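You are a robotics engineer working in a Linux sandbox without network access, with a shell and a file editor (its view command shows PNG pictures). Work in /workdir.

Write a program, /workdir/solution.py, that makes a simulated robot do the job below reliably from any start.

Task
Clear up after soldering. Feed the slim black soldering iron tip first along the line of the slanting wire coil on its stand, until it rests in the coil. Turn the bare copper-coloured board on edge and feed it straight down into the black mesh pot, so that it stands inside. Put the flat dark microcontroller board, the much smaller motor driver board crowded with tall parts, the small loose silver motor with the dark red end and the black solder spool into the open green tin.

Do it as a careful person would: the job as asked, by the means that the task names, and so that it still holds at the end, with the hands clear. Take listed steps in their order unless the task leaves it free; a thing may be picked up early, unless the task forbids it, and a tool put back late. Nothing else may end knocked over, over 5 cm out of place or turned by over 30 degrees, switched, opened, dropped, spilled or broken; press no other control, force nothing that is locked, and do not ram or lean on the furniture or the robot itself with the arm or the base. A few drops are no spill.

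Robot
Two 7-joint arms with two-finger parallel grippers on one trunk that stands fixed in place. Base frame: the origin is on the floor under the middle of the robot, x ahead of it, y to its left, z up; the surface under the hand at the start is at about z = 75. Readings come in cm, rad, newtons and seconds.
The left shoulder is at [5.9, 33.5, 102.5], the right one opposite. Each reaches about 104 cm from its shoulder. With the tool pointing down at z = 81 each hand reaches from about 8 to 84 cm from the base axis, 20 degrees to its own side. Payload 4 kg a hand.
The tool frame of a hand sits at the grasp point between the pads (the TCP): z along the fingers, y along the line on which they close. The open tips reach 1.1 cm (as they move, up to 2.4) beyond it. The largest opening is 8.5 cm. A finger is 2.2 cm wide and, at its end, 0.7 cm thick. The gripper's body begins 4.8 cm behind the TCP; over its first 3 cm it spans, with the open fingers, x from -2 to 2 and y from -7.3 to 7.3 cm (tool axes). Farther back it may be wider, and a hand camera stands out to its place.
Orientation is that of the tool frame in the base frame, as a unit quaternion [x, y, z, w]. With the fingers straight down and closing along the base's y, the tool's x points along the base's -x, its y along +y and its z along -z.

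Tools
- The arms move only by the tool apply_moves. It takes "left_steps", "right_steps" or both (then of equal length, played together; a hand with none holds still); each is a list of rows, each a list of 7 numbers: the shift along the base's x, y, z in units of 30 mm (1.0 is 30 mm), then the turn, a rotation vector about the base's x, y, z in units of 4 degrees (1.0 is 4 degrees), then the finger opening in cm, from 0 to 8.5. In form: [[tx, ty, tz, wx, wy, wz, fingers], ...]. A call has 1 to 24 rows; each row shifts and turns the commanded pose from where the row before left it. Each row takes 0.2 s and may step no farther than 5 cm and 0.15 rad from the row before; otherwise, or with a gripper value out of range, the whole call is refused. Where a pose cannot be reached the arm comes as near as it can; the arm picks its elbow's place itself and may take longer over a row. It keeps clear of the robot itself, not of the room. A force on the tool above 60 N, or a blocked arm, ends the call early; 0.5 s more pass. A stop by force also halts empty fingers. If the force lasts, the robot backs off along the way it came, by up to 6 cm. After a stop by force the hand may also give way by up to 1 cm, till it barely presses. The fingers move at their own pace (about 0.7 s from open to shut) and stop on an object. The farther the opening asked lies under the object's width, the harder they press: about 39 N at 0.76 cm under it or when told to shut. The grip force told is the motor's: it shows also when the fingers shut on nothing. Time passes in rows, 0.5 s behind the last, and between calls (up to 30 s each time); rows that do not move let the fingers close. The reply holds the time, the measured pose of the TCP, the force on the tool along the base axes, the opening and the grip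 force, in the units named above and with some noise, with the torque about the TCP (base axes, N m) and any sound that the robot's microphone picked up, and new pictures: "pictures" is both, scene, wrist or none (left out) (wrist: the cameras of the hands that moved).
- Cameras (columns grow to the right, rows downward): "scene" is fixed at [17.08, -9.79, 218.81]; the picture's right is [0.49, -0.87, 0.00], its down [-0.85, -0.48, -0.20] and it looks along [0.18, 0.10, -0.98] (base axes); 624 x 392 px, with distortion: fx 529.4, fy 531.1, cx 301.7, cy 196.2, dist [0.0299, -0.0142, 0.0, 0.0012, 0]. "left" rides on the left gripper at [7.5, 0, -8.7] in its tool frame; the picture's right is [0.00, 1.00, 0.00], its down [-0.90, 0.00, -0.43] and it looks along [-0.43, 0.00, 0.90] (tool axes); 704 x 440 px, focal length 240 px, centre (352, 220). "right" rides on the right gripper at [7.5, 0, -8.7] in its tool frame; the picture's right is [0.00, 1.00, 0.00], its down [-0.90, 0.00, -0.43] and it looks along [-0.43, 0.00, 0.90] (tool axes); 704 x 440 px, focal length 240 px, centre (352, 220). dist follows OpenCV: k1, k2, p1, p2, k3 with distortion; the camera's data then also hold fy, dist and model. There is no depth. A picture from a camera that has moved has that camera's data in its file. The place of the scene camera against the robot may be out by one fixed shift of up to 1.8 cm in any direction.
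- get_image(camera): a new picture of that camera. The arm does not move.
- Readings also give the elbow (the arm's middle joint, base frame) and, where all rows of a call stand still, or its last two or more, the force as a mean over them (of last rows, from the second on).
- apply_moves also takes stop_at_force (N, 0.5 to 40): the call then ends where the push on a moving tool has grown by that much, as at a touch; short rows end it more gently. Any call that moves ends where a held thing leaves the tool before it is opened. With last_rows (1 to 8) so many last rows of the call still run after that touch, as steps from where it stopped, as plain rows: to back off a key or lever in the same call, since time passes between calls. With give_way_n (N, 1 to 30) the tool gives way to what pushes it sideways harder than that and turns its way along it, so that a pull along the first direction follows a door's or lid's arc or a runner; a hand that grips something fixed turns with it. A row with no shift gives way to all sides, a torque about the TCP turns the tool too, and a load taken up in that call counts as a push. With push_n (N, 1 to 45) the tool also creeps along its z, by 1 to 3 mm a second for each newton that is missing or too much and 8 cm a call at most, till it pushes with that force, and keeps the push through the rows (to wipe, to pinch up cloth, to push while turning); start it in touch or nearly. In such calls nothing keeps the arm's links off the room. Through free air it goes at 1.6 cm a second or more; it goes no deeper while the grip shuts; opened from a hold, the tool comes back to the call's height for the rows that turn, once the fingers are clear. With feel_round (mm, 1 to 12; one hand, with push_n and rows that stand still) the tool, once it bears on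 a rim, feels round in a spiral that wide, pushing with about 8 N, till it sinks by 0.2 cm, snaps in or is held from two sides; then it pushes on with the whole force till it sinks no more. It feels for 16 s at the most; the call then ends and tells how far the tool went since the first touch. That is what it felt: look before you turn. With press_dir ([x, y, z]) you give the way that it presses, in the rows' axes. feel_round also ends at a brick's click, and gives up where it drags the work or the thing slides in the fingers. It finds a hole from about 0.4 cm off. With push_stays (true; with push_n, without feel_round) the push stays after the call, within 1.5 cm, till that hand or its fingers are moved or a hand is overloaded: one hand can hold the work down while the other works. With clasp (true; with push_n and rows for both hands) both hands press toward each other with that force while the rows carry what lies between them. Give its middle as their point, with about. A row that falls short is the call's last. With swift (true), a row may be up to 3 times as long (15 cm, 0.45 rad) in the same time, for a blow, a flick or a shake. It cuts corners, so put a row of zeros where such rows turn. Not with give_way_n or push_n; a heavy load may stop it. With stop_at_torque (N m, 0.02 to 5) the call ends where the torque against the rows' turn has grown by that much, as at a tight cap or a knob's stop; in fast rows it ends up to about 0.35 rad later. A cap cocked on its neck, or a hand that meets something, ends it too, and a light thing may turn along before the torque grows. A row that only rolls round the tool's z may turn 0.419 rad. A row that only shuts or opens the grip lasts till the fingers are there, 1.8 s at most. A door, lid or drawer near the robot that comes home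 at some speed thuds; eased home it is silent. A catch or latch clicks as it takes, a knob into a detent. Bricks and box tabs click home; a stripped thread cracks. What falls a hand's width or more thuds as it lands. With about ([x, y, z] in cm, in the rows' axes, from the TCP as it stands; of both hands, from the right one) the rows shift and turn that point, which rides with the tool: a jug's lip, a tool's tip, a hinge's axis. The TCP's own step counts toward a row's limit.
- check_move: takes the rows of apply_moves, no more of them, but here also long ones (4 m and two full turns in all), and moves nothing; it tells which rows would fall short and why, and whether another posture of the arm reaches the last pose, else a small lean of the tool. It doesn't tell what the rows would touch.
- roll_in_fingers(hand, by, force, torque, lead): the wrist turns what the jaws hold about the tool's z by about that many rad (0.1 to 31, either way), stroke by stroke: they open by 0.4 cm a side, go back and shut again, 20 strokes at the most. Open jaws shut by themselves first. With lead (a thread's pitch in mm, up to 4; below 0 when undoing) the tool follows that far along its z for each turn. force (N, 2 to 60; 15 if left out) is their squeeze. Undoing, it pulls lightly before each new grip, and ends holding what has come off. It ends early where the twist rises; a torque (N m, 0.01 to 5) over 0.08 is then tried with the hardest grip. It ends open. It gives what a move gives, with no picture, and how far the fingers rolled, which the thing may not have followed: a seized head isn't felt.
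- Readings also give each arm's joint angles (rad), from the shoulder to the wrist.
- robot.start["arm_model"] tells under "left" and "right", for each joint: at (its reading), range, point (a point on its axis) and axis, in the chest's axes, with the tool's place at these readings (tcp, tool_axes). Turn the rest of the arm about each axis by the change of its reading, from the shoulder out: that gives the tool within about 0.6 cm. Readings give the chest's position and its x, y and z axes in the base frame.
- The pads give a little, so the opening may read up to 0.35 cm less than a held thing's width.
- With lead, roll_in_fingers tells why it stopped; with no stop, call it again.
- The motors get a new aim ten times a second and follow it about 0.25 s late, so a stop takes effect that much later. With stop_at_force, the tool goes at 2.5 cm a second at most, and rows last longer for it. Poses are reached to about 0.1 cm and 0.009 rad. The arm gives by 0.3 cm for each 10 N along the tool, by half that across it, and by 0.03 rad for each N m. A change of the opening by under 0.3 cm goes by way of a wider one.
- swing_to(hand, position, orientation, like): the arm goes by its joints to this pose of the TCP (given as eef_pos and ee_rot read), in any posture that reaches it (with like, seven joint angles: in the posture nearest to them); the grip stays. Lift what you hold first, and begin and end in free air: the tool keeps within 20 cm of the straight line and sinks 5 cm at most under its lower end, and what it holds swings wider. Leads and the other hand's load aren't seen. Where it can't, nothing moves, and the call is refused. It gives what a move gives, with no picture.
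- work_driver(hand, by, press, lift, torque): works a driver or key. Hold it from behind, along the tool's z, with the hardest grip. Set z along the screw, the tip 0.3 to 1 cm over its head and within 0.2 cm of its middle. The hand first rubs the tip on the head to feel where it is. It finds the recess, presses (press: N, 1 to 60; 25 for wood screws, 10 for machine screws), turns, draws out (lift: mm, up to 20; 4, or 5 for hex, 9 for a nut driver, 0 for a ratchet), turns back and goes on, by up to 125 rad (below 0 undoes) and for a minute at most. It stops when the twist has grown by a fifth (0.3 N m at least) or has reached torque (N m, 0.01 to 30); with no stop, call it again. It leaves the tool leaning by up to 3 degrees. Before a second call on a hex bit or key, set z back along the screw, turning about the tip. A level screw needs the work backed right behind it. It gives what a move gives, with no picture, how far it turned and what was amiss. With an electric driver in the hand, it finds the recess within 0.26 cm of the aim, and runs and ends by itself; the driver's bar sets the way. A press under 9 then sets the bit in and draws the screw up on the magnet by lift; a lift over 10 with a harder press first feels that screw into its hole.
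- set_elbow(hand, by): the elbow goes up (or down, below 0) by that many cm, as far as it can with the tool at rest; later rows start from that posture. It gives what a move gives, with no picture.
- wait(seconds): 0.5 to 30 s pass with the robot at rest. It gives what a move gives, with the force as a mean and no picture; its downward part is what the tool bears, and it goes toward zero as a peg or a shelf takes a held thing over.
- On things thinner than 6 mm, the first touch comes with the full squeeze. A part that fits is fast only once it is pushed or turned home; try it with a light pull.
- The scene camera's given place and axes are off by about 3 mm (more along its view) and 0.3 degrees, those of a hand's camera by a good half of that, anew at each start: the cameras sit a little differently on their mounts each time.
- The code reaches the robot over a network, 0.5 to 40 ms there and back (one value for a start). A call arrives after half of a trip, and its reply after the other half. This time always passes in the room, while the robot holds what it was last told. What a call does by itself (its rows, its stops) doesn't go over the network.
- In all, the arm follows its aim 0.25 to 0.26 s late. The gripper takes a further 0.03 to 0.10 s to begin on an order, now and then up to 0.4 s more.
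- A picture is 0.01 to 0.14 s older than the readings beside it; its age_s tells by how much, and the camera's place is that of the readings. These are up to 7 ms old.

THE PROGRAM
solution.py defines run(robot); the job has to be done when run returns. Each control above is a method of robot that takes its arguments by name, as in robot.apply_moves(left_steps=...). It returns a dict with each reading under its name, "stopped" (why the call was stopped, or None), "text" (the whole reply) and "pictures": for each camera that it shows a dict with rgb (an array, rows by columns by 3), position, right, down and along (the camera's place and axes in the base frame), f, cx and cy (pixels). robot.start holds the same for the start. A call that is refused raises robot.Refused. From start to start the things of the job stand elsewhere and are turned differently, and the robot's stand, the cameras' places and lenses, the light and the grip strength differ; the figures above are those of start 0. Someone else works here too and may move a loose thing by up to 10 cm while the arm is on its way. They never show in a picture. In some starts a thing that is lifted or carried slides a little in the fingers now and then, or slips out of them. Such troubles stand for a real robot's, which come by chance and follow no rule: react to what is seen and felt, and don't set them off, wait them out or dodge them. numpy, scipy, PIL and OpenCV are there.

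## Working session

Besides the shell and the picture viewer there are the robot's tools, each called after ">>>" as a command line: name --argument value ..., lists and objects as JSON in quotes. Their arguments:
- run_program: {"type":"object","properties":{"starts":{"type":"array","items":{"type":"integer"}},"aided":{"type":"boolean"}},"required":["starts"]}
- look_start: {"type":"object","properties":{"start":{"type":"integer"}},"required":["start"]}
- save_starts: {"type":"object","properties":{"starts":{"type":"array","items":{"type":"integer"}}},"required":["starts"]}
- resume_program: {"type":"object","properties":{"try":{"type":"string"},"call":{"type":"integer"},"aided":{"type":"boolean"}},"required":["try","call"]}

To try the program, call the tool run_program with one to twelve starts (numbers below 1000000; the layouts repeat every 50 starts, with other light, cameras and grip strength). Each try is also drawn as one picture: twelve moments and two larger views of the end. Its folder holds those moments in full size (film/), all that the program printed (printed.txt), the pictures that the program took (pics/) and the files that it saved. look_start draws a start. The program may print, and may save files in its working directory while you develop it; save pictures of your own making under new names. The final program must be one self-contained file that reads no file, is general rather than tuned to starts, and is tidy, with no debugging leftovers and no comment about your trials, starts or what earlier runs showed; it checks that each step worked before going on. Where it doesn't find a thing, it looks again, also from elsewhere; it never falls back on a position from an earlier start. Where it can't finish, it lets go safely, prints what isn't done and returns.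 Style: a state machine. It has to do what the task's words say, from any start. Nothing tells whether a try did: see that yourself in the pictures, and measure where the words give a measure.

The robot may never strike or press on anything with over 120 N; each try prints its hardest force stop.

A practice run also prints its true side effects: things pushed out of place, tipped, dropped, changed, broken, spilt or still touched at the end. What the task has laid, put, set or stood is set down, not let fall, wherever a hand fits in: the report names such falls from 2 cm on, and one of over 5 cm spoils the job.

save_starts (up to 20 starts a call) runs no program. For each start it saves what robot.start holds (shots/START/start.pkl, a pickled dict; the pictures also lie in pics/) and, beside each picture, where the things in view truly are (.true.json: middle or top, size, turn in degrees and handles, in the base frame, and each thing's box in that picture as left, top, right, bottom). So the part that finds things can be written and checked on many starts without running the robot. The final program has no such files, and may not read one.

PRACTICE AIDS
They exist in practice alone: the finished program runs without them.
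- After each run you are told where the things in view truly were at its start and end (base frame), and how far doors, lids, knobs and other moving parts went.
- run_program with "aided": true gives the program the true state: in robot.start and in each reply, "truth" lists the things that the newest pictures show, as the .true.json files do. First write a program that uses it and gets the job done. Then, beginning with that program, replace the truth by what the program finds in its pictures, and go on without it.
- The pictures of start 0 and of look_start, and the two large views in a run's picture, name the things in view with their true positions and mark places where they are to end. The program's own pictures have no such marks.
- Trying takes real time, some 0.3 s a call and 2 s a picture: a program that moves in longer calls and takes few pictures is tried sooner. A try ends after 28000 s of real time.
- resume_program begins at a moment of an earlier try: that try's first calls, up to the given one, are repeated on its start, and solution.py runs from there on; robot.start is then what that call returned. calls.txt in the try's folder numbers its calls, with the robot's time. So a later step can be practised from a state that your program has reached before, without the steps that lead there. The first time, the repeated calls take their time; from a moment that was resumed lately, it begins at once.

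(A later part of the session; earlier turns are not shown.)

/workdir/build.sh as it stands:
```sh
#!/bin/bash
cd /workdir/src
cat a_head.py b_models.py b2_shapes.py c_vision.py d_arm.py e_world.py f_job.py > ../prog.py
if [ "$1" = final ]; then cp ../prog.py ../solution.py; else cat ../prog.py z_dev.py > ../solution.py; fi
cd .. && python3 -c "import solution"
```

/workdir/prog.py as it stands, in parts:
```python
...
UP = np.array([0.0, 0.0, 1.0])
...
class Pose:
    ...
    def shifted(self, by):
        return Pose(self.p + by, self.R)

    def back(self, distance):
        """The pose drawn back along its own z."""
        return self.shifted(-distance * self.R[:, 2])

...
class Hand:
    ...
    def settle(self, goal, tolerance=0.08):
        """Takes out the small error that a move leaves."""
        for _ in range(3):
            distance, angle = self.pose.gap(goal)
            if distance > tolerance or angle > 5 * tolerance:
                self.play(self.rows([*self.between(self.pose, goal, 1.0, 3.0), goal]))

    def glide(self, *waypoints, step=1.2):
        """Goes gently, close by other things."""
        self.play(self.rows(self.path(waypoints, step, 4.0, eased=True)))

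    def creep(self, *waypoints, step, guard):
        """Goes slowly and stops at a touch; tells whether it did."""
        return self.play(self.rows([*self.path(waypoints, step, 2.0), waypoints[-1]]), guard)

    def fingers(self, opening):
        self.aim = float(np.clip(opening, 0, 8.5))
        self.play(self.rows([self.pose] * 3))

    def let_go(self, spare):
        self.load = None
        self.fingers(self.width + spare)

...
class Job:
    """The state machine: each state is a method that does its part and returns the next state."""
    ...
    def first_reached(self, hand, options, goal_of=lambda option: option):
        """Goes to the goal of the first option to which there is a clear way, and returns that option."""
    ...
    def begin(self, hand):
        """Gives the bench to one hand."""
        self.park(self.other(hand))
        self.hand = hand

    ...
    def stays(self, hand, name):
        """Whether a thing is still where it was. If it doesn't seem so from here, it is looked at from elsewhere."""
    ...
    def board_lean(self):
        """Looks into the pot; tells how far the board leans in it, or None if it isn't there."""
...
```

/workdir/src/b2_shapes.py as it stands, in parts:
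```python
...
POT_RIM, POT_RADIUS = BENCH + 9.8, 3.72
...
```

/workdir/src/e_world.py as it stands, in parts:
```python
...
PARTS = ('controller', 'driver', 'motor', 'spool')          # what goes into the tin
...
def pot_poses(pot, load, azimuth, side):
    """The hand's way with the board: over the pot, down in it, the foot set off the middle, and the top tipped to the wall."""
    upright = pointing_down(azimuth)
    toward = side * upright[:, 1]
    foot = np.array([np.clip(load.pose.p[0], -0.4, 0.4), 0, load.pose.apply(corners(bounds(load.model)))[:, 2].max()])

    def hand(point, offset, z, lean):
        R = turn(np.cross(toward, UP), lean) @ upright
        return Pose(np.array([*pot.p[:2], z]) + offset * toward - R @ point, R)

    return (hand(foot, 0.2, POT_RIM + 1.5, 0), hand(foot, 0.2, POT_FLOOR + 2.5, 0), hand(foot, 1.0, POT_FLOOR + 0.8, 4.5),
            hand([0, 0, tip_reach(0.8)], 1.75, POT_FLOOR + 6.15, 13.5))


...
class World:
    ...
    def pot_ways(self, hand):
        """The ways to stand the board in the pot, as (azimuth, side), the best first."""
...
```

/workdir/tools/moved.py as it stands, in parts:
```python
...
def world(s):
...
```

```bash
cd /workdir; cat src/d_arm.py | cut -c1-170
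```

```text
# ---------------------------------------------------------------- the hands

USUAL_POSTURE = [0.0, 0.3, 0.0, 1.3, 0.0, 1.5, 0.0]         # joint angles in rad: elbow up, camera ahead
SHUT = 0.08                                     # fingers that stand closer than this hold nothing


class Trouble(Exception):
    """A step went wrong and has to be taken up again."""


class NoWay(Trouble):
    """A hand can't get to where it is needed."""


class Dropped(Trouble):
    def __init__(self, match):
        super().__init__(f'the {match.model.name} left the fingers')
        self.match = match


def swing_and_azimuth(R):
    """Splits tool axes into the lean from straight down (a rotation vector) and the turn about the vertical."""
    size = np.hypot(R[0, 2], R[1, 2])
    swing = np.array([R[1, 2], -R[0, 2], 0.0]) * np.arctan2(size, -R[2, 2]) / max(size, 1e-9)
    return swing, bearing(cv2.Rodrigues(-swing)[0] @ R[:, 0])


def perch(y):
    """A pose high over the bench, where an arm has room to change its posture."""
    return Pose(np.array([47.0, np.clip(y, -34, 34), 114.0]), pointing_down(0))


class Hand:
    """One arm with its gripper and camera."""

    def __init__(self, robot, side, readings):
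        self.robot, self.side, self.readings = robot, side, readings
        self.sign = 1 if side == 'left' else -1
        self.shoulder = np.array([5.9, 33.5 * self.sign, 102.5])
        self.home = Pose(np.array([40.0, 42.0 * self.sign, 106.0]), pointing_down(0))
        self.aim = 8.5                          # the opening last asked for
        self.load = None
        self.mount = Pose(np.zeros(3))
        self.bench_colour = np.full(3, 40.0)

    @property
    def pose(self):
        return Pose(np.array(self.readings[f'{self.side}_eef_pos'], float),
                    Rotation.from_quat(self.readings[f'{self.side}_ee_rot']).as_matrix())

    @property
    def width(self):
        return float(np.clip(self.readings[f'{self.side}_grip_width'], 0, 8.5))

    @property
    def winding(self):
        """How far the shoulder has turned round or the wrist has flipped over; from 1 on it hampers the arm."""
        q = self.readings[f'{self.side}_joint angles']
        return max(abs(q[0]), abs(q[4]) if q[5] < -0.3 else 0) / 1.9

    def body(self):
        """Points on the hand and on what it holds."""
        points = [edge_points(gripper_boxes(round(self.width, 1)), 1.2)]
        if self.load:
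            points.append(self.load.pose.apply(SURFACES[self.load.model]))
        return self.pose.apply(np.vstack(points))

    def outward(self, pose):
        """From the shoulder to the wrist."""
        return pose.back(31).p - self.shoulder

    def azimuth(self, pose):
        """The camera side's azimuth, counted so that it never passes the wrist's stop."""
        arm = bearing(self.outward(pose))
        return arm + wrap(swing_and_azimuth(pose.R)[1] - arm)

    def strain(self, pose):
        """How near a pose lies to the arm's limits; infinite beyond them."""
        arm = self.outward(pose)
        span = np.linalg.norm(arm)
        twist = abs(self.azimuth(pose) - bearing(arm))
        if not 25 < span < 71.5 or twist > 150:
            return np.inf
        dip = np.degrees(np.arccos((span ** 2 + 31.4 ** 2 - 42.1 ** 2) / (2 * span * 31.4)))
        forearm = turn([-arm[1], arm[0], 0], dip) @ arm / span
        bend = np.degrees(np.arccos(np.clip(forearm @ pose.R[:, 2], -1, 1)))
        if bend > 110:
            return np.inf
        return float(ramp(span, 65, 71.5) + ramp(twist, 90, 150) + ramp(bend, 95, 110) + ramp(bend, 20, 0))

    def between(self, a, b, step, angle, eased=False):
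        """Poses from a to b, no farther apart than this step and angle."""
        swings = [swing_and_azimuth(pose.R)[0] for pose in (a, b)]
        first, last = self.azimuth(a), self.azimuth(b)
        total = np.degrees(np.linalg.norm(swings[1] - swings[0])) + abs(last - first)
        count = max(np.linalg.norm(b.p - a.p) / step, total / angle, 1e-3)
        shares = np.linspace(0, 1, int(np.ceil(count * (1.5 if eased else 1))) + 1)[1:]
        if eased:
            shares = shares ** 2 * (3 - 2 * shares)
        return [Pose(a.p + (b.p - a.p) * t, cv2.Rodrigues(swings[0] * (1 - t) + swings[1] * t)[0]
                     @ pointing_down(first + (last - first) * t)) for t in shares]

    def rows(self, poses):
        chain = [self.pose, *poses]
        return [[*map(float, (b.p - a.p) / 3), *map(float, np.degrees(Rotation.from_matrix(b.R @ a.R.T).as_rotvec()) / 4),
                 float(self.aim)] for a, b in zip(chain, chain[1:])]

    def can_follow(self, waypoints):
        """Asks the robot whether the arm gets through these poses."""
        try:
            reply = self.robot.check_move(**{f'{self.side}_steps': self.rows(self.path(waypoints, 40, 50)[:24])})
        except self.robot.Refused:
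            return False
        return not reply.get(f'{self.side} hand would fall short')

    def send(self, rows, **options):
        """One call of the robot; tells why it was stopped, if it was."""
        self.readings.update(self.robot.apply_moves(**{f'{self.side}_steps': rows}, **options))
        return self.readings['stopped'] or ''

    def play(self, rows, guard=None):
        """Plays rows; tells whether the guard force ended them."""
        for first in range(0, len(rows), 24):
            stopped = self.send(rows[first:first + 24], **({'stop_at_force': guard} if guard else {}))
            emptied = 'held thing left' in stopped
            if self.load and (emptied or self.width < max(self.load.width - 0.55, SHUT)):
                raise self.fate_of_load()
            if emptied:
                break
            if stopped and guard:
                return True
            if stopped:
                raise Trouble(f'the {self.side} arm was stopped')
        return False

    def fate_of_load(self):
        """Shuts the fingers to feel whether a load that has slipped is still between them."""
        load, self.aim = self.load, 0.0
        self.send(self.rows([self.pose] * 3))
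        if self.width < SHUT:
            self.load = None
            return Dropped(Match(load.model, self.pose @ load.pose, 0.0))
        self.load = replace(load, width=self.width)
        return Trouble(f'the {load.model.name} has turned in the fingers')

    def path(self, waypoints, step, angle, eased=False):
        chain = [self.pose, *waypoints]
        return [pose for a, b in zip(chain, chain[1:]) for pose in self.between(a, b, step, angle, eased)]

    def move(self, *waypoints):
        """Goes through free air."""
        step, angle = (3.0, 7.0) if self.load else (4.5, 8.0)
        self.play(self.rows(self.path(waypoints, step, angle, eased=True)))
        distance, angle = self.pose.gap(waypoints[-1])
        if distance > 1.2 or angle > 5:
            raise Trouble(f'the {self.side} arm fell short')

    def swing(self, goal):
        """Goes by the joints into the arm's usual posture, if the robot finds a way there."""
        with contextlib.suppress(self.robot.Refused):
            self.readings.update(self.robot.swing_to(hand=self.side, position=goal.p.tolist(), like=USUAL_POSTURE,
                                                     orientation=Rotation.from_matrix(goal.R).as_quat().tolist()))

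    def untwist(self, height):
        """Goes to this height while the last joint turns to the middle of its range."""
        here, twist = self.pose, np.degrees(self.readings[f'{self.side}_joint angles'][6]) * self.sign
        self.play(self.rows([Pose(here.p + (height - here.p[2]) * t * UP, here.R @ turn(UP, -twist * t))
                             for t in np.linspace(0, 1, 25)[1:]]))

    def settle(self, goal, tolerance=0.08):
        """Takes out the small error that a move leaves."""
        for _ in range(3):
            distance, angle = self.pose.gap(goal)
            if distance > tolerance or angle > 5 * tolerance:
                self.play(self.rows([*self.between(self.pose, goal, 1.0, 3.0), goal]))

    def glide(self, *waypoints, step=1.2):
        """Goes gently, close by other things."""
        self.play(self.rows(self.path(waypoints, step, 4.0, eased=True)))

    def creep(self, *waypoints, step, guard):
        """Goes slowly and stops at a touch; tells whether it did."""
        return self.play(self.rows([*self.path(waypoints, step, 2.0), waypoints[-1]]), guard)

    def fingers(self, opening):
        self.aim = float(np.clip(opening, 0, 8.5))
        self.play(self.rows([self.pose] * 3))

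    def let_go(self, spare):
        self.load = None
        self.fingers(self.width + spare)

    def look(self):
        picture = self.robot.get_image(camera=self.side)['pictures'][self.side]
        return View(picture, self.mount, self.bench_colour, self.width, self.load)
```

```bash
cd /workdir; cat > /tmp/e1.py <<'EOF'
from tools.ed import *
sub('e_world.py','''    """The hand's way with the board: over the pot, down in it, the foot set off the middle, and the top tipped to the wall."""''',
'''    """The hand's way with the board: over the pot, straight down in it a little off the middle, and the top tipped to the wall."""''')
sub('e_world.py','''    return (hand(foot, 0.2, POT_RIM + 1.5, 0), hand(foot, 0.2, POT_FLOOR + 2.5, 0), hand(foot, 1.0, POT_FLOOR + 0.8, 4.5),
''','''    return (*(hand(foot, 1.0, z, 4.5) for z in (POT_RIM + 1.5, POT_FLOOR + 2.5, POT_FLOOR + 0.8)),
''')
EOF
python3 -c "exec(open('/tmp/e1.py').read())"
cp dev/z_dev_plain.py src/z_dev.py
cat >> src/z_dev.py <<'EOF'

_run=run
def _feed(self):
    hand=self.right; self.begin(hand)
    for _ in range(4):
        way = self.first_reached(hand, self.world.pot_ways(hand), lambda w: pot_poses(self.world.things['pot'].pose, hand.load, *w)[0])
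        if self.stays(hand, 'pot'): break
    over, inside, footed, tipped = pot_poses(self.world.things['pot'].pose, hand.load, *way)
    hand.settle(over.back(-0.5))
    d=float(np.random.default_rng(int(abs(over.p[0])*1000)).uniform(0.6,5))
    hand.creep(over.shifted(-d*UP),step=0.5,guard=2.0)
    hand.let_go(0.64); hand.fingers(0.8)
    hand.glide(over.shifted(2*UP))
    builtins.print('DROP depth',round(d,1),'lean',self.board_lean())
    return None
_init=Job.__init__
def _i(self,r): _init(self,r); self.done={'iron',*PARTS}
Job.__init__=_i; Job.feed_board=_feed
EOF
./build.sh
```

```text
(no output)
```

>>> run_program --starts '[351,352,354,356,357,358,360,362,364,365]' --aided true

```text
start 351: the program ran to its end; ended at 234 s after 191 calls; force stops 0; side effects: none; picture: runs/050_start351/film.png
truly, at the start (base frame, cm): cordless soldering iron middle [48.8, -8.8, 75.6], turned -90.0 degrees; iron stand coil top [67.0, -6.0, 76.2], turned -90.0 degrees; copper perfboard middle [55.6, -17.6, 75.1], turned 149.0 degrees; pen pot top [56.5, -51.2, 75.4], turned 82.0 degrees; microcontroller board middle [47.9, 20.7, 75.7], turned 171.0 degrees; battery tin top [64.9, 14.1, 75.4], turned 86.0 degrees; motor driver board middle [63.2, 1.5, 76.4], turned 173.0 degrees; small brushed motor middle [54.8, 35.1, 76.2], turned -60.0 degrees; solder spool middle [48.2, 28.9, 76.7], turned 39.0 degrees; battery tin middle [64.9, 14.1, 77.5], turned 86.0 degrees; iron stand middle [67.0, -8.0, 78.2], turned -90.0 degrees; anticlockwise propeller middle [73.9, 58.5, 98.0], turned -90.0 degrees; front left motor middle [73.9, 58.5, 94.8], turned to 0.0 degrees (shut 0.0, open 360.0)
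truly, at the end (base frame, cm): cordless soldering iron middle [48.8, -8.8, 75.6], turned -90.0 degrees; iron stand coil top [67.0, -6.0, 76.2], turned -90.0 degrees; copper perfboard middle [56.5, -51.2, 77.5], turned -176.0 degrees; pen pot top [56.5, -51.2, 75.4], turned 82.0 degrees; microcontroller board middle [47.9, 20.7, 75.7], turned 171.0 degrees; battery tin top [64.9, 14.1, 75.4], turned 86.0 degrees; motor driver board middle [63.2, 1.5, 76.4], turned 173.0 degrees; small brushed motor middle [54.8, 35.1, 76.2], turned -60.0 degrees; solder spool middle [48.2, 28.9, 76.7], turned 39.0 degrees; pen pot middle [56.5, -51.2, 79.9], turned 82.0 degrees; bench brush middle [80.0, -46.0, 76.4], turned -80.0 degrees; kitchen scale tare button middle [81.8, -68.6, 76.9], slid to -0.0 (shut 0.0, open 0.2); anticlockwise propeller middle [73.9, 58.5, 98.0], turned -90.0 degrees; front left motor middle [73.9, 58.5, 94.8], turned to 0.0 degrees (shut 0.0, open 360.0); kitchen scale middle [90.0, -62.5, 75.9], turned -86.0 degrees
truly, parts that move: front left motor turns from 0 (shut) to 360 (open) degrees: 0 at the start, 0 to 0 on the way, 0 at the end; front right motor turns from 0 (shut) to 360 (open) degrees: -0 at the start, -0 to -0 on the way, -0 at the end; transmitter power switch slides from 0 (shut) to 8 (open) mm: 0 at the start, 0 to 0 on the way, 0 at the end; roll trim slider slides from -8 (shut) to 8 (open) mm: -0 at the start, -0 to -0 on the way, -0 at the end; pitch stick turns from 0 (shut) to 24 (open) degrees: 0 at the start, 0 to 0 on the way, 0 at the end; sprung minus contact slides from 0 (shut) to 5 (open) mm: -0 at the start, -0 to -0 on the way, -0 at the end; kitchen scale tare button slides from 0 (shut) to 2 (open) mm: -0 at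 the start, -0 to -0 on the way, -0 at the end; iron power switch slides from 0 (shut) to 6 (open) mm: 0 at the start, 0 to 0 on the way, 0 at the end
DROP depth 4.1 lean 54.52231755750547
setbacks {'board': 1} done 5 cpu 26

start 352: the program ran to its end; ended at 179 s after 151 calls; force stops 0; side effects: none; picture: runs/050_start352/film.png
truly, at the start (base frame, cm): cordless soldering iron middle [38.8, -8.8, 75.6], turned -90.0 degrees; iron stand coil top [57.0, -6.0, 76.2], turned -90.0 degrees; copper perfboard middle [52.7, -24.1, 75.1], turned -108.0 degrees; pen pot top [39.1, -47.6, 75.4], turned 168.0 degrees; microcontroller board middle [46.4, -0.7, 75.7], turned -123.0 degrees; battery tin top [46.8, 22.3, 75.4], turned 130.0 degrees; motor driver board middle [56.8, 3.8, 76.4], turned 168.0 degrees; small brushed motor middle [40.3, 49.3, 76.2], turned -19.0 degrees; solder spool middle [53.5, 52.3, 76.7], turned -167.0 degrees; iron stand middle [57.0, -8.0, 78.2], turned -90.0 degrees; battery tin middle [46.8, 22.3, 77.5], turned 130.0 degrees; data cable middle [67.6, -16.2, 75.3]; pen pot middle [39.1, -47.6, 79.9], turned 168.0 degrees; usb plug middle [72.3, -11.2, 75.4], turned 17.0 degrees
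truly, at the end (base frame, cm): cordless soldering iron middle [38.8, -8.8, 75.6], turned -90.0 degrees; iron stand coil top [57.0, -6.0, 76.2], turned -90.0 degrees; copper perfboard middle [39.1, -47.6, 77.4], turned -177.0 degrees; pen pot top [39.1, -47.6, 75.4], turned 168.0 degrees; microcontroller board middle [46.4, -0.7, 75.7], turned -123.0 degrees; battery tin top [46.8, 22.3, 75.4], turned 130.0 degrees; motor driver board middle [56.8, 3.8, 76.4], turned 168.0 degrees; small brushed motor middle [40.3, 49.3, 76.2], turned -19.0 degrees; solder spool middle [53.5, 52.3, 76.7], turned -167.0 degrees; pen pot middle [39.1, -47.6, 79.9], turned 168.0 degrees; anticlockwise propeller middle [63.9, 58.5, 98.0], turned -90.0 degrees; front left motor middle [63.9, 58.5, 94.8], turned to 0.0 degrees (shut 0.0, open 360.0); battery tin middle [46.8, 22.3, 77.5], turned 130.0 degrees; bench brush middle [70.0, -46.0, 76.4], turned -80.0 degrees; kitchen scale tare button middle [71.8, -68.6, 76.9], slid to -0.0 (shut 0.0, open 0.2)
truly, parts that move: front left motor turns from 0 (shut) to 360 (open) degrees: 0 at the start, 0 to 0 on the way, 0 at the end; front right motor turns from 0 (shut) to 360 (open) degrees: -0 at the start, -0 to -0 on the way, -0 at the end; transmitter power switch slides from 0 (shut) to 8 (open) mm: 0 at the start, 0 to 0 on the way, 0 at the end; roll gimbal turns from 0 (shut) to 24 (open) degrees: -0 at the start, -0 to -0 on the way, -0 at the end; pitch stick turns from 0 (shut) to 24 (open) degrees: 0 at the start, 0 to 0 on the way, 0 at the end; right channel knob turns from 0 (shut) to 270 (open) degrees: 0 at the start, 0 to 0 on the way, 0 at the end; sprung minus contact slides from 0 (shut) to 5 (open) mm: -0 at the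 start, -0 to -0 on the way, -0 at the end; kitchen scale tare button slides from 0 (shut) to 2 (open) mm: -0 at the start, -0 to -0 on the way, -0 at the end
DROP depth 1.0 lean 56.59076349911799
setbacks {} done 5 cpu 25

start 354: the program ran to its end; ended at 180 s after 151 calls; force stops 0; side effects: none; picture: runs/050_start354/film.png
truly, at the start (base frame, cm): cordless soldering iron middle [38.8, -8.8, 75.6], turned -90.0 degrees; iron stand coil top [57.0, -6.0, 76.2], turned -90.0 degrees; copper perfboard middle [49.1, -18.2, 75.1], turned 101.0 degrees; pen pot top [47.5, -36.3, 75.4], turned 94.0 degrees; microcontroller board middle [39.3, 0.5, 75.7], turned 88.0 degrees; battery tin top [50.1, 19.6, 75.4], turned 89.0 degrees; motor driver board middle [67.5, 20.0, 76.4], turned -64.0 degrees; small brushed motor middle [51.9, 33.3, 76.2], turned 112.0 degrees; solder spool middle [47.9, 45.2, 76.7], turned -61.0 degrees; battery tin middle [50.1, 19.6, 77.5], turned 89.0 degrees; iron power switch middle [35.8, -8.0, 75.3], slid to 0.0 (shut 0.0, open 0.6); earphone splitter middle [66.6, 32.4, 75.3], turned 165.0 degrees; iron stand middle [57.0, -8.0, 78.2], turned -90.0 degrees; pen pot middle [47.5, -36.3, 79.9], turned 94.0 degrees; transmitter power switch middle [74.6, 13.9, 81.0], slid to 0.0 (shut 0.0, open 0.8); anticlockwise propeller middle [63.9, 58.5, 98.0], turned -90.0 degrees
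truly, at the end (base frame, cm): cordless soldering iron middle [38.8, -8.8, 75.6], turned -90.0 degrees; iron stand coil top [57.0, -6.0, 76.2], turned -90.0 degrees; copper perfboard middle [47.5, -36.3, 77.6], turned 9.0 degrees; pen pot top [47.5, -36.3, 75.4], turned 94.0 degrees; microcontroller board middle [39.3, 0.5, 75.7], turned 88.0 degrees; battery tin top [50.1, 19.6, 75.4], turned 89.0 degrees; motor driver board middle [67.5, 20.0, 76.4], turned -64.0 degrees; small brushed motor middle [51.9, 33.3, 76.2], turned 112.0 degrees; solder spool middle [47.9, 45.2, 76.7], turned -61.0 degrees; pen pot middle [47.5, -36.3, 79.9], turned 94.0 degrees; anticlockwise propeller middle [63.9, 58.5, 98.0], turned -90.0 degrees; bench brush middle [70.0, -46.0, 76.4], turned -80.0 degrees; front left motor middle [63.9, 58.5, 94.8], turned to 0.0 degrees (shut 0.0, open 360.0); data cable middle [67.6, -16.2, 75.3]; battery tin middle [50.1, 19.6, 77.5], turned 89.0 degrees; iron stand middle [57.0, -8.0, 78.2], turned -90.0 degrees
truly, parts that move: iron power switch slides from 0 (shut) to 6 (open) mm: 0 at the start, 0 to 0 on the way, 0 at the end; transmitter power switch slides from 0 (shut) to 8 (open) mm: 0 at the start, 0 to 0 on the way, 0 at the end; front left motor turns from 0 (shut) to 360 (open) degrees: 0 at the start, 0 to 0 on the way, 0 at the end; front right motor turns from 0 (shut) to 360 (open) degrees: -0 at the start, -0 to -0 on the way, -0 at the end; pitch stick turns from 0 (shut) to 24 (open) degrees: 0 at the start, 0 to 0 on the way, 0 at the end; roll gimbal turns from 0 (shut) to 24 (open) degrees: -0 at the start, -0 to -0 on the way, -0 at the end; sprung minus contact slides from 0 (shut) to 5 (open) mm: -0 at the start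, -0 to -0 on the way, -0 at the end; kitchen scale tare button slides from 0 (shut) to 2 (open) mm: -0 at the start, -0 to -0 on the way, -0 at the end
DROP depth 0.6 lean 51.35368633333235
setbacks {} done 5 cpu 24

start 356: the program ran to its end; ended at 191 s after 152 calls; force stops 0; side effects: none; picture: runs/050_start356/film.png
truly, at the start (base frame, cm): cordless soldering iron middle [43.8, -3.8, 75.6], turned -90.0 degrees; iron stand coil top [62.0, -1.0, 76.2], turned -90.0 degrees; copper perfboard middle [43.7, -22.3, 75.1], turned 108.0 degrees; pen pot top [55.3, -32.0, 75.4], turned 54.0 degrees; microcontroller board middle [62.9, 26.9, 75.7], turned 109.0 degrees; battery tin top [48.4, 41.6, 75.4], turned 6.0 degrees; motor driver board middle [43.4, 1.6, 76.4], turned -25.0 degrees; small brushed motor middle [44.6, 30.0, 76.2], turned -69.0 degrees; solder spool middle [47.4, 56.1, 76.7], turned 34.0 degrees; iron stand middle [62.0, -3.0, 78.2], turned -90.0 degrees; battery tin middle [48.4, 41.6, 77.5], turned 6.0 degrees; pen pot middle [55.3, -32.0, 79.9], turned 54.0 degrees
truly, at the end (base frame, cm): cordless soldering iron middle [43.8, -3.8, 75.6], turned -90.0 degrees; iron stand coil top [62.0, -1.0, 76.2], turned -90.0 degrees; copper perfboard middle [55.6, -33.7, 78.6], turned 8.0 degrees; pen pot top [55.3, -32.0, 75.4], turned 54.0 degrees; microcontroller board middle [62.9, 26.9, 75.7], turned 109.0 degrees; battery tin top [48.4, 41.6, 75.4], turned 6.0 degrees; motor driver board middle [43.4, 1.6, 76.4], turned -25.0 degrees; small brushed motor middle [44.6, 30.0, 76.2], turned -69.0 degrees; solder spool middle [47.4, 56.1, 76.7], turned 34.0 degrees; pen pot middle [55.3, -32.0, 79.9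], turned 54.0 degrees; bench brush middle [75.0, -41.0, 76.4], turned -80.0 degrees; battery tin middle [48.4, 41.6, 77.5], turned 6.0 degrees; data cable middle [72.6, -11.2, 75.3]; anticlockwise propeller middle [68.9, 63.5, 98.0], turned -90.0 degrees; front left motor middle [68.9, 63.5, 94.8], turned to 0.0 degrees (shut 0.0, open 360.0); iron stand middle [62.0, -3.0, 78.2], turned -90.0 degrees
truly, parts that move: front left motor turns from 0 (shut) to 360 (open) degrees: 0 at the start, 0 to 0 on the way, 0 at the end; pitch stick turns from 0 (shut) to 24 (open) degrees: 0 at the start, 0 to 0 on the way, 0 at the end; front right motor turns from 0 (shut) to 360 (open) degrees: -0 at the start, -0 to -0 on the way, -0 at the end; transmitter power switch slides from 0 (shut) to 8 (open) mm: 0 at the start, 0 to 0 on the way, 0 at the end; roll trim slider slides from -8 (shut) to 8 (open) mm: -0 at the start, -0 to -0 on the way, -0 at the end; kitchen scale tare button slides from 0 (shut) to 2 (open) mm: -0 at the start, -0 to -0 on the way, -0 at the end; sprung minus contact slides from 0 (shut) to 5 (open) mm: -0 at the start, -0 to -0 on the way, -0 at the end; roll gimbal turns from 0 (shut) to 24 (open) degrees: -0 at the start, -0 to -0 on the way, -0 at the end
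DROP depth 1.5 lean 16.696397784171438
setbacks {} done 5 cpu 25

start 357: the program ran to its end; ended at 202 s after 162 calls; force stops 0; side effects: none; picture: runs/050_start357/film.png
truly, at the start (base frame, cm): cordless soldering iron middle [48.8, -8.8, 75.6], turned -90.0 degrees; iron stand coil top [67.0, -6.0, 76.2], turned -90.0 degrees; copper perfboard middle [55.2, -18.1, 75.1], turned -83.0 degrees; pen pot top [55.7, -51.5, 75.4], turned 97.0 degrees; microcontroller board middle [74.1, 12.6, 75.7], turned 167.0 degrees; battery tin top [55.5, 19.6, 75.4], turned 160.0 degrees; motor driver board middle [64.9, -2.2, 76.4], turned -177.0 degrees; small brushed motor middle [65.7, 45.1, 76.2], turned 68.0 degrees; solder spool middle [57.9, 39.2, 76.7], turned 63.0 degrees; iron stand middle [67.0, -8.0, 78.2], turned -90.0 degrees; battery tin middle [55.5, 19.6, 77.5], turned 160.0 degrees; pen pot middle [55.7, -51.5, 79.9], turned 97.0 degrees; data cable middle [77.6, -16.2, 75.3]; anticlockwise propeller middle [73.9, 58.5, 98.0], turned -90.0 degrees; usb plug middle [82.3, -11.2, 75.4], turned 17.0 degrees; front left motor middle [73.9, 58.5, 94.8], turned to 0.0 degrees (shut 0.0, open 360.0)
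truly, at the end (base frame, cm): cordless soldering iron middle [48.8, -8.8, 75.6], turned -90.0 degrees; iron stand coil top [67.0, -6.0, 76.2], turned -90.0 degrees; copper perfboard middle [55.7, -51.5, 77.5], turned 142.0 degrees; pen pot top [55.7, -51.5, 75.4], turned 97.0 degrees; microcontroller board middle [74.1, 12.6, 75.7], turned 167.0 degrees; battery tin top [55.5, 19.6, 75.4], turned 160.0 degrees; motor driver board middle [64.9, -2.2, 76.4], turned -177.0 degrees; small brushed motor middle [65.7, 45.1, 76.2], turned 68.0 degrees; solder spool middle [57.9, 39.2, 76.7], turned 63.0 degrees; pen pot middle [55.7, -51.5, 79.9], turned 97.0 degrees; bench brush middle [80.0, -46.0, 76.4], turned -80.0 degrees; kitchen scale tare button middle [81.8, -68.6, 76.9], slid to -0.0 (shut 0.0, open 0.2); anticlockwise propeller middle [73.9, 58.5, 98.0], turned -90.0 degrees; front left motor middle [73.9, 58.5, 94.8], turned to 0.0 degrees (shut 0.0, open 360.0); battery tin middle [55.5, 19.6, 77.5], turned 160.0 degrees; kitchen scale middle [90.0, -62.5, 75.9], turned -86.0 degrees
truly, parts that move: front left motor turns from 0 (shut) to 360 (open) degrees: 0 at the start, 0 to 0 on the way, 0 at the end; transmitter power switch slides from 0 (shut) to 8 (open) mm: 0 at the start, 0 to 0 on the way, 0 at the end; yaw trim slider slides from -8 (shut) to 8 (open) mm: -0 at the start, -0 to -0 on the way, -0 at the end; roll trim slider slides from -8 (shut) to 8 (open) mm: -0 at the start, -0 to -0 on the way, -0 at the end; pitch stick turns from 0 (shut) to 24 (open) degrees: 0 at the start, 0 to 0 on the way, 0 at the end; kitchen scale tare button slides from 0 (shut) to 2 (open) mm: -0 at the start, -0 to -0 on the way, -0 at the end; sprung minus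 contact slides from 0 (shut) to 5 (open) mm: -0 at the start, -0 to -0 on the way, -0 at the end; iron power switch slides from 0 (shut) to 6 (open) mm: 0 at the start, 0 to 0 on the way, 0 at the end
DROP depth 1.8 lean 55.7024864684286
setbacks {} done 5 cpu 26

start 358: the program ran to its end; ended at 189 s after 151 calls; force stops 0; side effects: none; picture: runs/050_start358/film.png
truly, at the start (base frame, cm): cordless soldering iron middle [43.8, -8.8, 75.6], turned -90.0 degrees; iron stand coil top [62.0, -6.0, 76.2], turned -90.0 degrees; copper perfboard middle [44.7, -33.4, 75.1], turned 11.0 degrees; pen pot top [52.9, -41.6, 75.4], turned -97.0 degrees; microcontroller board middle [49.3, 1.7, 75.7], turned -108.0 degrees; battery tin top [55.0, 22.0, 75.4], turned -90.0 degrees; motor driver board middle [69.7, 15.0, 76.4], turned 6.0 degrees; small brushed motor middle [45.4, 13.7, 76.2], turned -160.0 degrees; solder spool middle [54.3, 35.3, 76.7], turned -85.0 degrees; pen pot middle [52.9, -41.6, 79.9], turned -97.0 degrees; iron stand middle [62.0, -8.0, 78.2], turned -90.0 degrees; battery tin middle [55.0, 22.0, 77.5], turned -90.0 degrees; data cable middle [72.6, -16.2, 75.3]; usb plug middle [77.3, -11.2, 75.4], turned 17.0 degrees; bench brush middle [75.0, -46.0, 76.4], turned -80.0 degrees
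truly, at the end (base frame, cm): cordless soldering iron middle [43.8, -8.8, 75.6], turned -90.0 degrees; iron stand coil top [62.0, -6.0, 76.2], turned -90.0 degrees; copper perfboard middle [52.9, -41.6, 77.5], turned 8.0 degrees; pen pot top [52.9, -41.6, 75.4], turned -97.0 degrees; microcontroller board middle [49.3, 1.7, 75.7], turned -108.0 degrees; battery tin top [55.0, 22.0, 75.4], turned -90.0 degrees; motor driver board middle [69.7, 15.0, 76.4], turned 6.0 degrees; small brushed motor middle [45.4, 13.7, 76.2], turned -160.0 degrees; solder spool middle [54.3, 35.3, 76.7], turned -85.0 degrees; pen pot middle [52.9, -41.6, 79.9], turned -97.0 degrees; bench brush middle [75.0, -46.0, 76.4], turned -80.0 degrees; anticlockwise propeller middle [68.9, 58.5, 98.0], turned -90.0 degrees; front left motor middle [68.9, 58.5, 94.8], turned to 0.0 degrees (shut 0.0, open 360.0); kitchen scale tare button middle [76.8, -68.6, 76.9], slid to -0.0 (shut 0.0, open 0.2); battery tin middle [55.0, 22.0, 77.5], turned -90.0 degrees; data cable middle [72.6, -16.2, 75.3]
truly, parts that move: front left motor turns from 0 (shut) to 360 (open) degrees: 0 at the start, 0 to 0 on the way, 0 at the end; front right motor turns from 0 (shut) to 360 (open) degrees: -0 at the start, -0 to -0 on the way, -0 at the end; transmitter power switch slides from 0 (shut) to 8 (open) mm: 0 at the start, 0 to 0 on the way, 0 at the end; roll trim slider slides from -8 (shut) to 8 (open) mm: -0 at the start, -0 to -0 on the way, -0 at the end; pitch stick turns from 0 (shut) to 24 (open) degrees: 0 at the start, 0 to 0 on the way, 0 at the end; roll gimbal turns from 0 (shut) to 24 (open) degrees: -0 at the start, -0 to -0 on the way, -0 at the end; kitchen scale tare button slides from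 0 (shut) to 2 (open) mm: -0 at the start, -0 to -0 on the way, -0 at the end; sprung minus contact slides from 0 (shut) to 5 (open) mm: -0 at the start, -0 to -0 on the way, -0 at the end
DROP depth 2.5 lean 55.61907566625364
setbacks {} done 5 cpu 25

start 360: the program ran to its end; ended at 185 s after 148 calls; force stops 0; side effects: none; picture: runs/050_start360/film.png
truly, at the start (base frame, cm): cordless soldering iron middle [43.8, -8.8, 75.6], turned -90.0 degrees; iron stand coil top [62.0, -6.0, 76.2], turned -90.0 degrees; copper perfboard middle [44.4, -20.7, 75.1], turned 170.0 degrees; pen pot top [61.3, -21.0, 75.4], turned 33.0 degrees; microcontroller board middle [42.9, -3.7, 75.7], turned -96.0 degrees; battery tin top [53.6, 13.7, 75.4], turned 88.0 degrees; motor driver board middle [42.8, 20.8, 76.4], turned -103.0 degrees; small brushed motor middle [51.3, 51.9, 76.2], turned 58.0 degrees; solder spool middle [44.8, 53.4, 76.7], turned 161.0 degrees; anticlockwise propeller middle [68.9, 58.5, 98.0], turned -90.0 degrees; pen pot middle [61.3, -21.0, 79.9], turned 33.0 degrees; iron stand middle [62.0, -8.0, 78.2], turned -90.0 degrees; earphone splitter middle [71.6, 32.4, 75.3], turned 165.0 degrees; battery tin middle [53.6, 13.7, 77.5], turned 88.0 degrees; data cable middle [72.6, -16.2, 75.3]
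truly, at the end (base frame, cm): cordless soldering iron middle [43.8, -8.8, 75.6], turned -90.0 degrees; iron stand coil top [62.0, -6.0, 76.2], turned -90.0 degrees; copper perfboard middle [61.3, -21.0, 77.4], turned -162.0 degrees; pen pot top [61.3, -21.0, 75.4], turned 33.0 degrees; microcontroller board middle [42.9, -3.7, 75.7], turned -96.0 degrees; battery tin top [53.6, 13.7, 75.4], turned 88.0 degrees; motor driver board middle [42.8, 20.8, 76.4], turned -103.0 degrees; small brushed motor middle [51.3, 51.9, 76.2], turned 58.0 degrees; solder spool middle [44.8, 53.4, 76.7], turned 161.0 degrees; pen pot middle [61.3, -21.0, 79.9], turned 33.0 degrees; iron stand middle [62.0, -8.0, 78.2], turned -90.0 degrees; data cable middle [72.6, -16.2, 75.3]; usb plug middle [77.3, -11.2, 75.4], turned 17.0 degrees; bench brush middle [75.0, -46.0, 76.4], turned -80.0 degrees; battery pack middle [90.0, -24.5, 76.4], turned -26.0 degrees; battery pack middle [89.5, -38.0, 76.4], turned 13.0 degrees
truly, parts that move: transmitter power switch slides from 0 (shut) to 8 (open) mm: 0 at the start, 0 to 0 on the way, 0 at the end; pitch stick turns from 0 (shut) to 24 (open) degrees: 0 at the start, 0 to 0 on the way, 0 at the end; front left motor turns from 0 (shut) to 360 (open) degrees: 0 at the start, 0 to 0 on the way, 0 at the end; yaw trim slider slides from -8 (shut) to 8 (open) mm: -0 at the start, -0 to -0 on the way, -0 at the end; throttle stick turns from -24 (shut) to 24 (open) degrees: -24 at the start, -24 to -24 on the way, -24 at the end; roll gimbal turns from 0 (shut) to 24 (open) degrees: -0 at the start, -0 to -0 on the way, -0 at the end; kitchen scale tare button slides from 0 (shut) to 2 (open) mm: -0 at the start, -0 to -0 on the way, -0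 at the end; sprung minus contact slides from 0 (shut) to 5 (open) mm: -0 at the start, -0 to -0 on the way, -0 at the end
DROP depth 1.4 lean 56.59076349911799
setbacks {} done 5 cpu 25

start 362: the program ran to its end; ended at 691 s after 586 calls; force stops 0; side effects: none; picture: runs/050_start362/film.png
truly, at the start (base frame, cm): cordless soldering iron middle [38.8, -13.8, 75.6], turned -90.0 degrees; iron stand coil top [57.0, -11.0, 76.2], turned -90.0 degrees; copper perfboard middle [54.9, -30.1, 75.1], turned 21.0 degrees; pen pot top [55.8, -46.9, 75.4], turned 176.0 degrees; microcontroller board middle [38.3, 1.9, 75.7], turned 156.0 degrees; battery tin top [44.5, 18.0, 75.4], turned -138.0 degrees; motor driver board middle [59.2, 6.0, 76.4], turned 160.0 degrees; small brushed motor middle [51.4, 48.0, 76.2], turned 162.0 degrees; solder spool middle [52.8, 34.0, 76.7], turned -154.0 degrees; iron stand middle [57.0, -13.0, 78.2], turned -90.0 degrees; battery tin middle [44.5, 18.0, 77.5], turned -138.0 degrees; data cable middle [67.6, -21.2, 75.3]; pen pot middle [55.8, -46.9, 79.9], turned 176.0 degrees; usb plug middle [72.3, -16.2, 75.4], turned 17.0 degrees; anticlockwise propeller middle [63.9, 53.5, 98.0], turned -90.0 degrees; earphone splitter middle [66.6, 27.4, 75.3], turned 165.0 degrees
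truly, at the end (base frame, cm): cordless soldering iron middle [56.8, -14.0, 81.1], turned 16.0 degrees; iron stand coil top [56.8, -10.2, 76.2], turned -89.0 degrees; copper perfboard middle [55.1, -48.8, 78.7], turned -20.0 degrees; pen pot top [55.8, -46.9, 75.4], turned 177.0 degrees; microcontroller board middle [38.3, 1.9, 75.7], turned 156.0 degrees; battery tin top [44.5, 18.0, 75.4], turned -138.0 degrees; motor driver board middle [42.5, 21.2, 76.8], turned 21.0 degrees; small brushed motor middle [47.3, 16.0, 76.5], turned 39.0 degrees; solder spool middle [52.8, 34.0, 76.7], turned -154.0 degrees; anticlockwise propeller middle [63.9, 53.5, 98.0], turned -90.0 degrees; front left motor middle [63.9, 53.5, 94.8], turned to 0.0 degrees (shut 0.0, open 360.0); pen pot middle [55.8, -46.9, 79.9], turned 177.0 degrees; iron power switch middle [56.1, -16.0, 83.3], slid to 0.0 (shut 0.0, open 0.6); battery tin middle [44.5, 18.0, 77.5], turned -138.0 degrees
truly, parts that move: front left motor turns from 0 (shut) to 360 (open) degrees: 0 at the start, 0 to 0 on the way, 0 at the end; front right motor turns from 0 (shut) to 360 (open) degrees: -0 at the start, -0 to -0 on the way, -0 at the end; transmitter power switch slides from 0 (shut) to 8 (open) mm: 0 at the start, 0 to 0 on the way, 0 at the end; pitch stick turns from 0 (shut) to 24 (open) degrees: 0 at the start, 0 to 0 on the way, 0 at the end; yaw trim slider slides from -8 (shut) to 8 (open) mm: -0 at the start, -0 to -0 on the way, -0 at the end; roll trim slider slides from -8 (shut) to 8 (open) mm: -0 at the start, -0 to -0 on the way, -0 at the end; kitchen scale tare button slides from 0 (shut) to 2 (open) mm: -0 at the start, -0 to -0 on the way, -0 at the end; sprung minus contact slides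 from 0 (shut) to 5 (open) mm: -0 at the start, -0 to -0 on the way, -0 at the end
setbacks {'board': 1, 'driver': 1} done 5 cpu 60

start 364: the program ran to its end; ended at 233 s after 183 calls; force stops 0; side effects: none; picture: runs/050_start364/film.png
truly, at the start (base frame, cm): cordless soldering iron middle [48.8, -8.8, 75.6], turned -90.0 degrees; iron stand coil top [67.0, -6.0, 76.2], turned -90.0 degrees; copper perfboard middle [63.3, -16.7, 75.1], turned -32.0 degrees; pen pot top [56.4, -28.0, 75.4], turned -171.0 degrees; microcontroller board middle [50.2, 3.8, 75.7], turned -100.0 degrees; battery tin top [57.4, 21.8, 75.4], turned -124.0 degrees; motor driver board middle [61.2, 2.6, 76.4], turned -139.0 degrees; small brushed motor middle [58.9, 51.7, 76.2], turned -107.0 degrees; solder spool middle [51.4, 46.5, 76.7], turned -42.0 degrees; pen pot middle [56.4, -28.0, 79.9], turned -171.0 degrees; iron stand middle [67.0, -8.0, 78.2], turned -90.0 degrees; battery tin middle [57.4, 21.8, 77.5], turned -124.0 degrees; anticlockwise propeller middle [73.9, 58.5, 98.0], turned -90.0 degrees
truly, at the end (base frame, cm): cordless soldering iron middle [48.8, -8.8, 75.6], turned -90.0 degrees; iron stand coil top [67.0, -6.0, 76.2], turned -90.0 degrees; copper perfboard middle [56.4, -28.0, 77.6], turned 166.0 degrees; pen pot top [56.4, -28.0, 75.4], turned -171.0 degrees; microcontroller board middle [50.2, 3.8, 75.7], turned -100.0 degrees; battery tin top [57.4, 21.8, 75.4], turned -124.0 degrees; motor driver board middle [61.2, 2.6, 76.4], turned -139.0 degrees; small brushed motor middle [58.9, 51.7, 76.2], turned -107.0 degrees; solder spool middle [51.4, 46.5, 76.7], turned -42.0 degrees; pen pot middle [56.4, -28.0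, 79.9], turned -171.0 degrees; iron stand middle [67.0, -8.0, 78.2], turned -90.0 degrees; data cable middle [77.6, -16.2, 75.3]; bench brush middle [80.0, -46.0, 76.4], turned -80.0 degrees; anticlockwise propeller middle [73.9, 58.5, 98.0], turned -90.0 degrees; usb plug middle [82.3, -11.2, 75.4], turned 17.0 degrees; battery tin middle [57.4, 21.8, 77.5], turned -124.0 degrees
truly, parts that move: transmitter power switch slides from 0 (shut) to 8 (open) mm: 0 at the start, 0 to 0 on the way, 0 at the end; front left motor turns from 0 (shut) to 360 (open) degrees: 0 at the start, 0 to 0 on the way, 0 at the end; yaw trim slider slides from -8 (shut) to 8 (open) mm: -0 at the start, -0 to -0 on the way, -0 at the end; roll trim slider slides from -8 (shut) to 8 (open) mm: -0 at the start, -0 to -0 on the way, -0 at the end; pitch stick turns from 0 (shut) to 24 (open) degrees: 0 at the start, 0 to 0 on the way, 0 at the end; sprung minus contact slides from 0 (shut) to 5 (open) mm: -0 at the start, -0 to -0 on the way, -0 at the end; kitchen scale tare button slides from 0 (shut) to 2 (open) mm: -0 at the start, -0 to -0 on the way, -0 at the end; iron power switch slides from 0 (shut) to 6 (open) mm: 0 at the start, 0 to 0 on the way, 0 at the end
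DROP depth 3.6 lean 56.59076349911799
setbacks {} done 5 cpu 26

start 365: the program ran to its end; ended at 177 s after 147 calls; force stops 0; side effects: none; picture: runs/050_start365/film.png
truly, at the start (base frame, cm): cordless soldering iron middle [48.8, -3.8, 75.6], turned -90.0 degrees; iron stand coil top [67.0, -1.0, 76.2], turned -90.0 degrees; copper perfboard middle [51.5, -11.2, 75.1], turned -2.0 degrees; pen pot top [56.9, -30.2, 75.4], turned 19.0 degrees; microcontroller board middle [48.8, 1.9, 75.7], turned -89.0 degrees; battery tin top [52.4, 33.1, 75.4], turned 4.0 degrees; motor driver board middle [68.9, 14.8, 76.4], turned -137.0 degrees; small brushed motor middle [56.8, 56.0, 76.2], turned 130.0 degrees; solder spool middle [47.6, 52.9, 76.7], turned 118.0 degrees; battery tin middle [52.4, 33.1, 77.5], turned 4.0 degrees; iron stand middle [67.0, -3.0, 78.2], turned -90.0 degrees; pen pot middle [56.9, -30.2, 79.9], turned 19.0 degrees
truly, at the end (base frame, cm): cordless soldering iron middle [48.8, -3.8, 75.6], turned -90.0 degrees; iron stand coil top [67.0, -1.0, 76.2], turned -90.0 degrees; copper perfboard middle [56.9, -30.2, 77.4], turned -26.0 degrees; pen pot top [56.9, -30.2, 75.4], turned 19.0 degrees; microcontroller board middle [48.8, 1.9, 75.7], turned -89.0 degrees; battery tin top [52.4, 33.1, 75.4], turned 4.0 degrees; motor driver board middle [68.9, 14.8, 76.4], turned -137.0 degrees; small brushed motor middle [56.8, 56.0, 76.2], turned 130.0 degrees; solder spool middle [47.6, 52.9, 76.7], turned 118.0 degrees; pen pot middle [56.9, -30.2, 79.9], turned 19.0 degrees; bench brush middle [80.0, -41.0, 76.4], turned -80.0 degrees; battery tin middle [52.4, 33.1, 77.5], turned 4.0 degrees; data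 cable middle [77.6, -11.2, 75.3]; iron stand middle [67.0, -3.0, 78.2], turned -90.0 degrees; anticlockwise propeller middle [73.9, 63.5, 98.0], turned -90.0 degrees; front left motor middle [73.9, 63.5, 94.8], turned to 0.0 degrees (shut 0.0, open 360.0)
truly, parts that move: front left motor turns from 0 (shut) to 360 (open) degrees: 0 at the start, 0 to 0 on the way, 0 at the end; front right motor turns from 0 (shut) to 360 (open) degrees: -0 at the start, -0 to -0 on the way, -0 at the end; transmitter power switch slides from 0 (shut) to 8 (open) mm: 0 at the start, 0 to 0 on the way, 0 at the end; roll trim slider slides from -8 (shut) to 8 (open) mm: -0 at the start, -0 to -0 on the way, -0 at the end; pitch stick turns from 0 (shut) to 24 (open) degrees: 0 at the start, 0 to 0 on the way, 0 at the end; sprung minus contact slides from 0 (shut) to 5 (open) mm: -0 at the start, -0 to -0 on the way, -0 at the end; kitchen scale tare button slides from 0 (shut) to 2 (open) mm: -0 at the start, -0 to -0 on the way, -0 at the end; iron power switch slides from 0 (shut) to 6 (open) mm: 0 at the start, 0 to 0 on the way, 0 at the end
DROP depth 0.9 lean 55.56099323384082
setbacks {} done 5 cpu 25
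```

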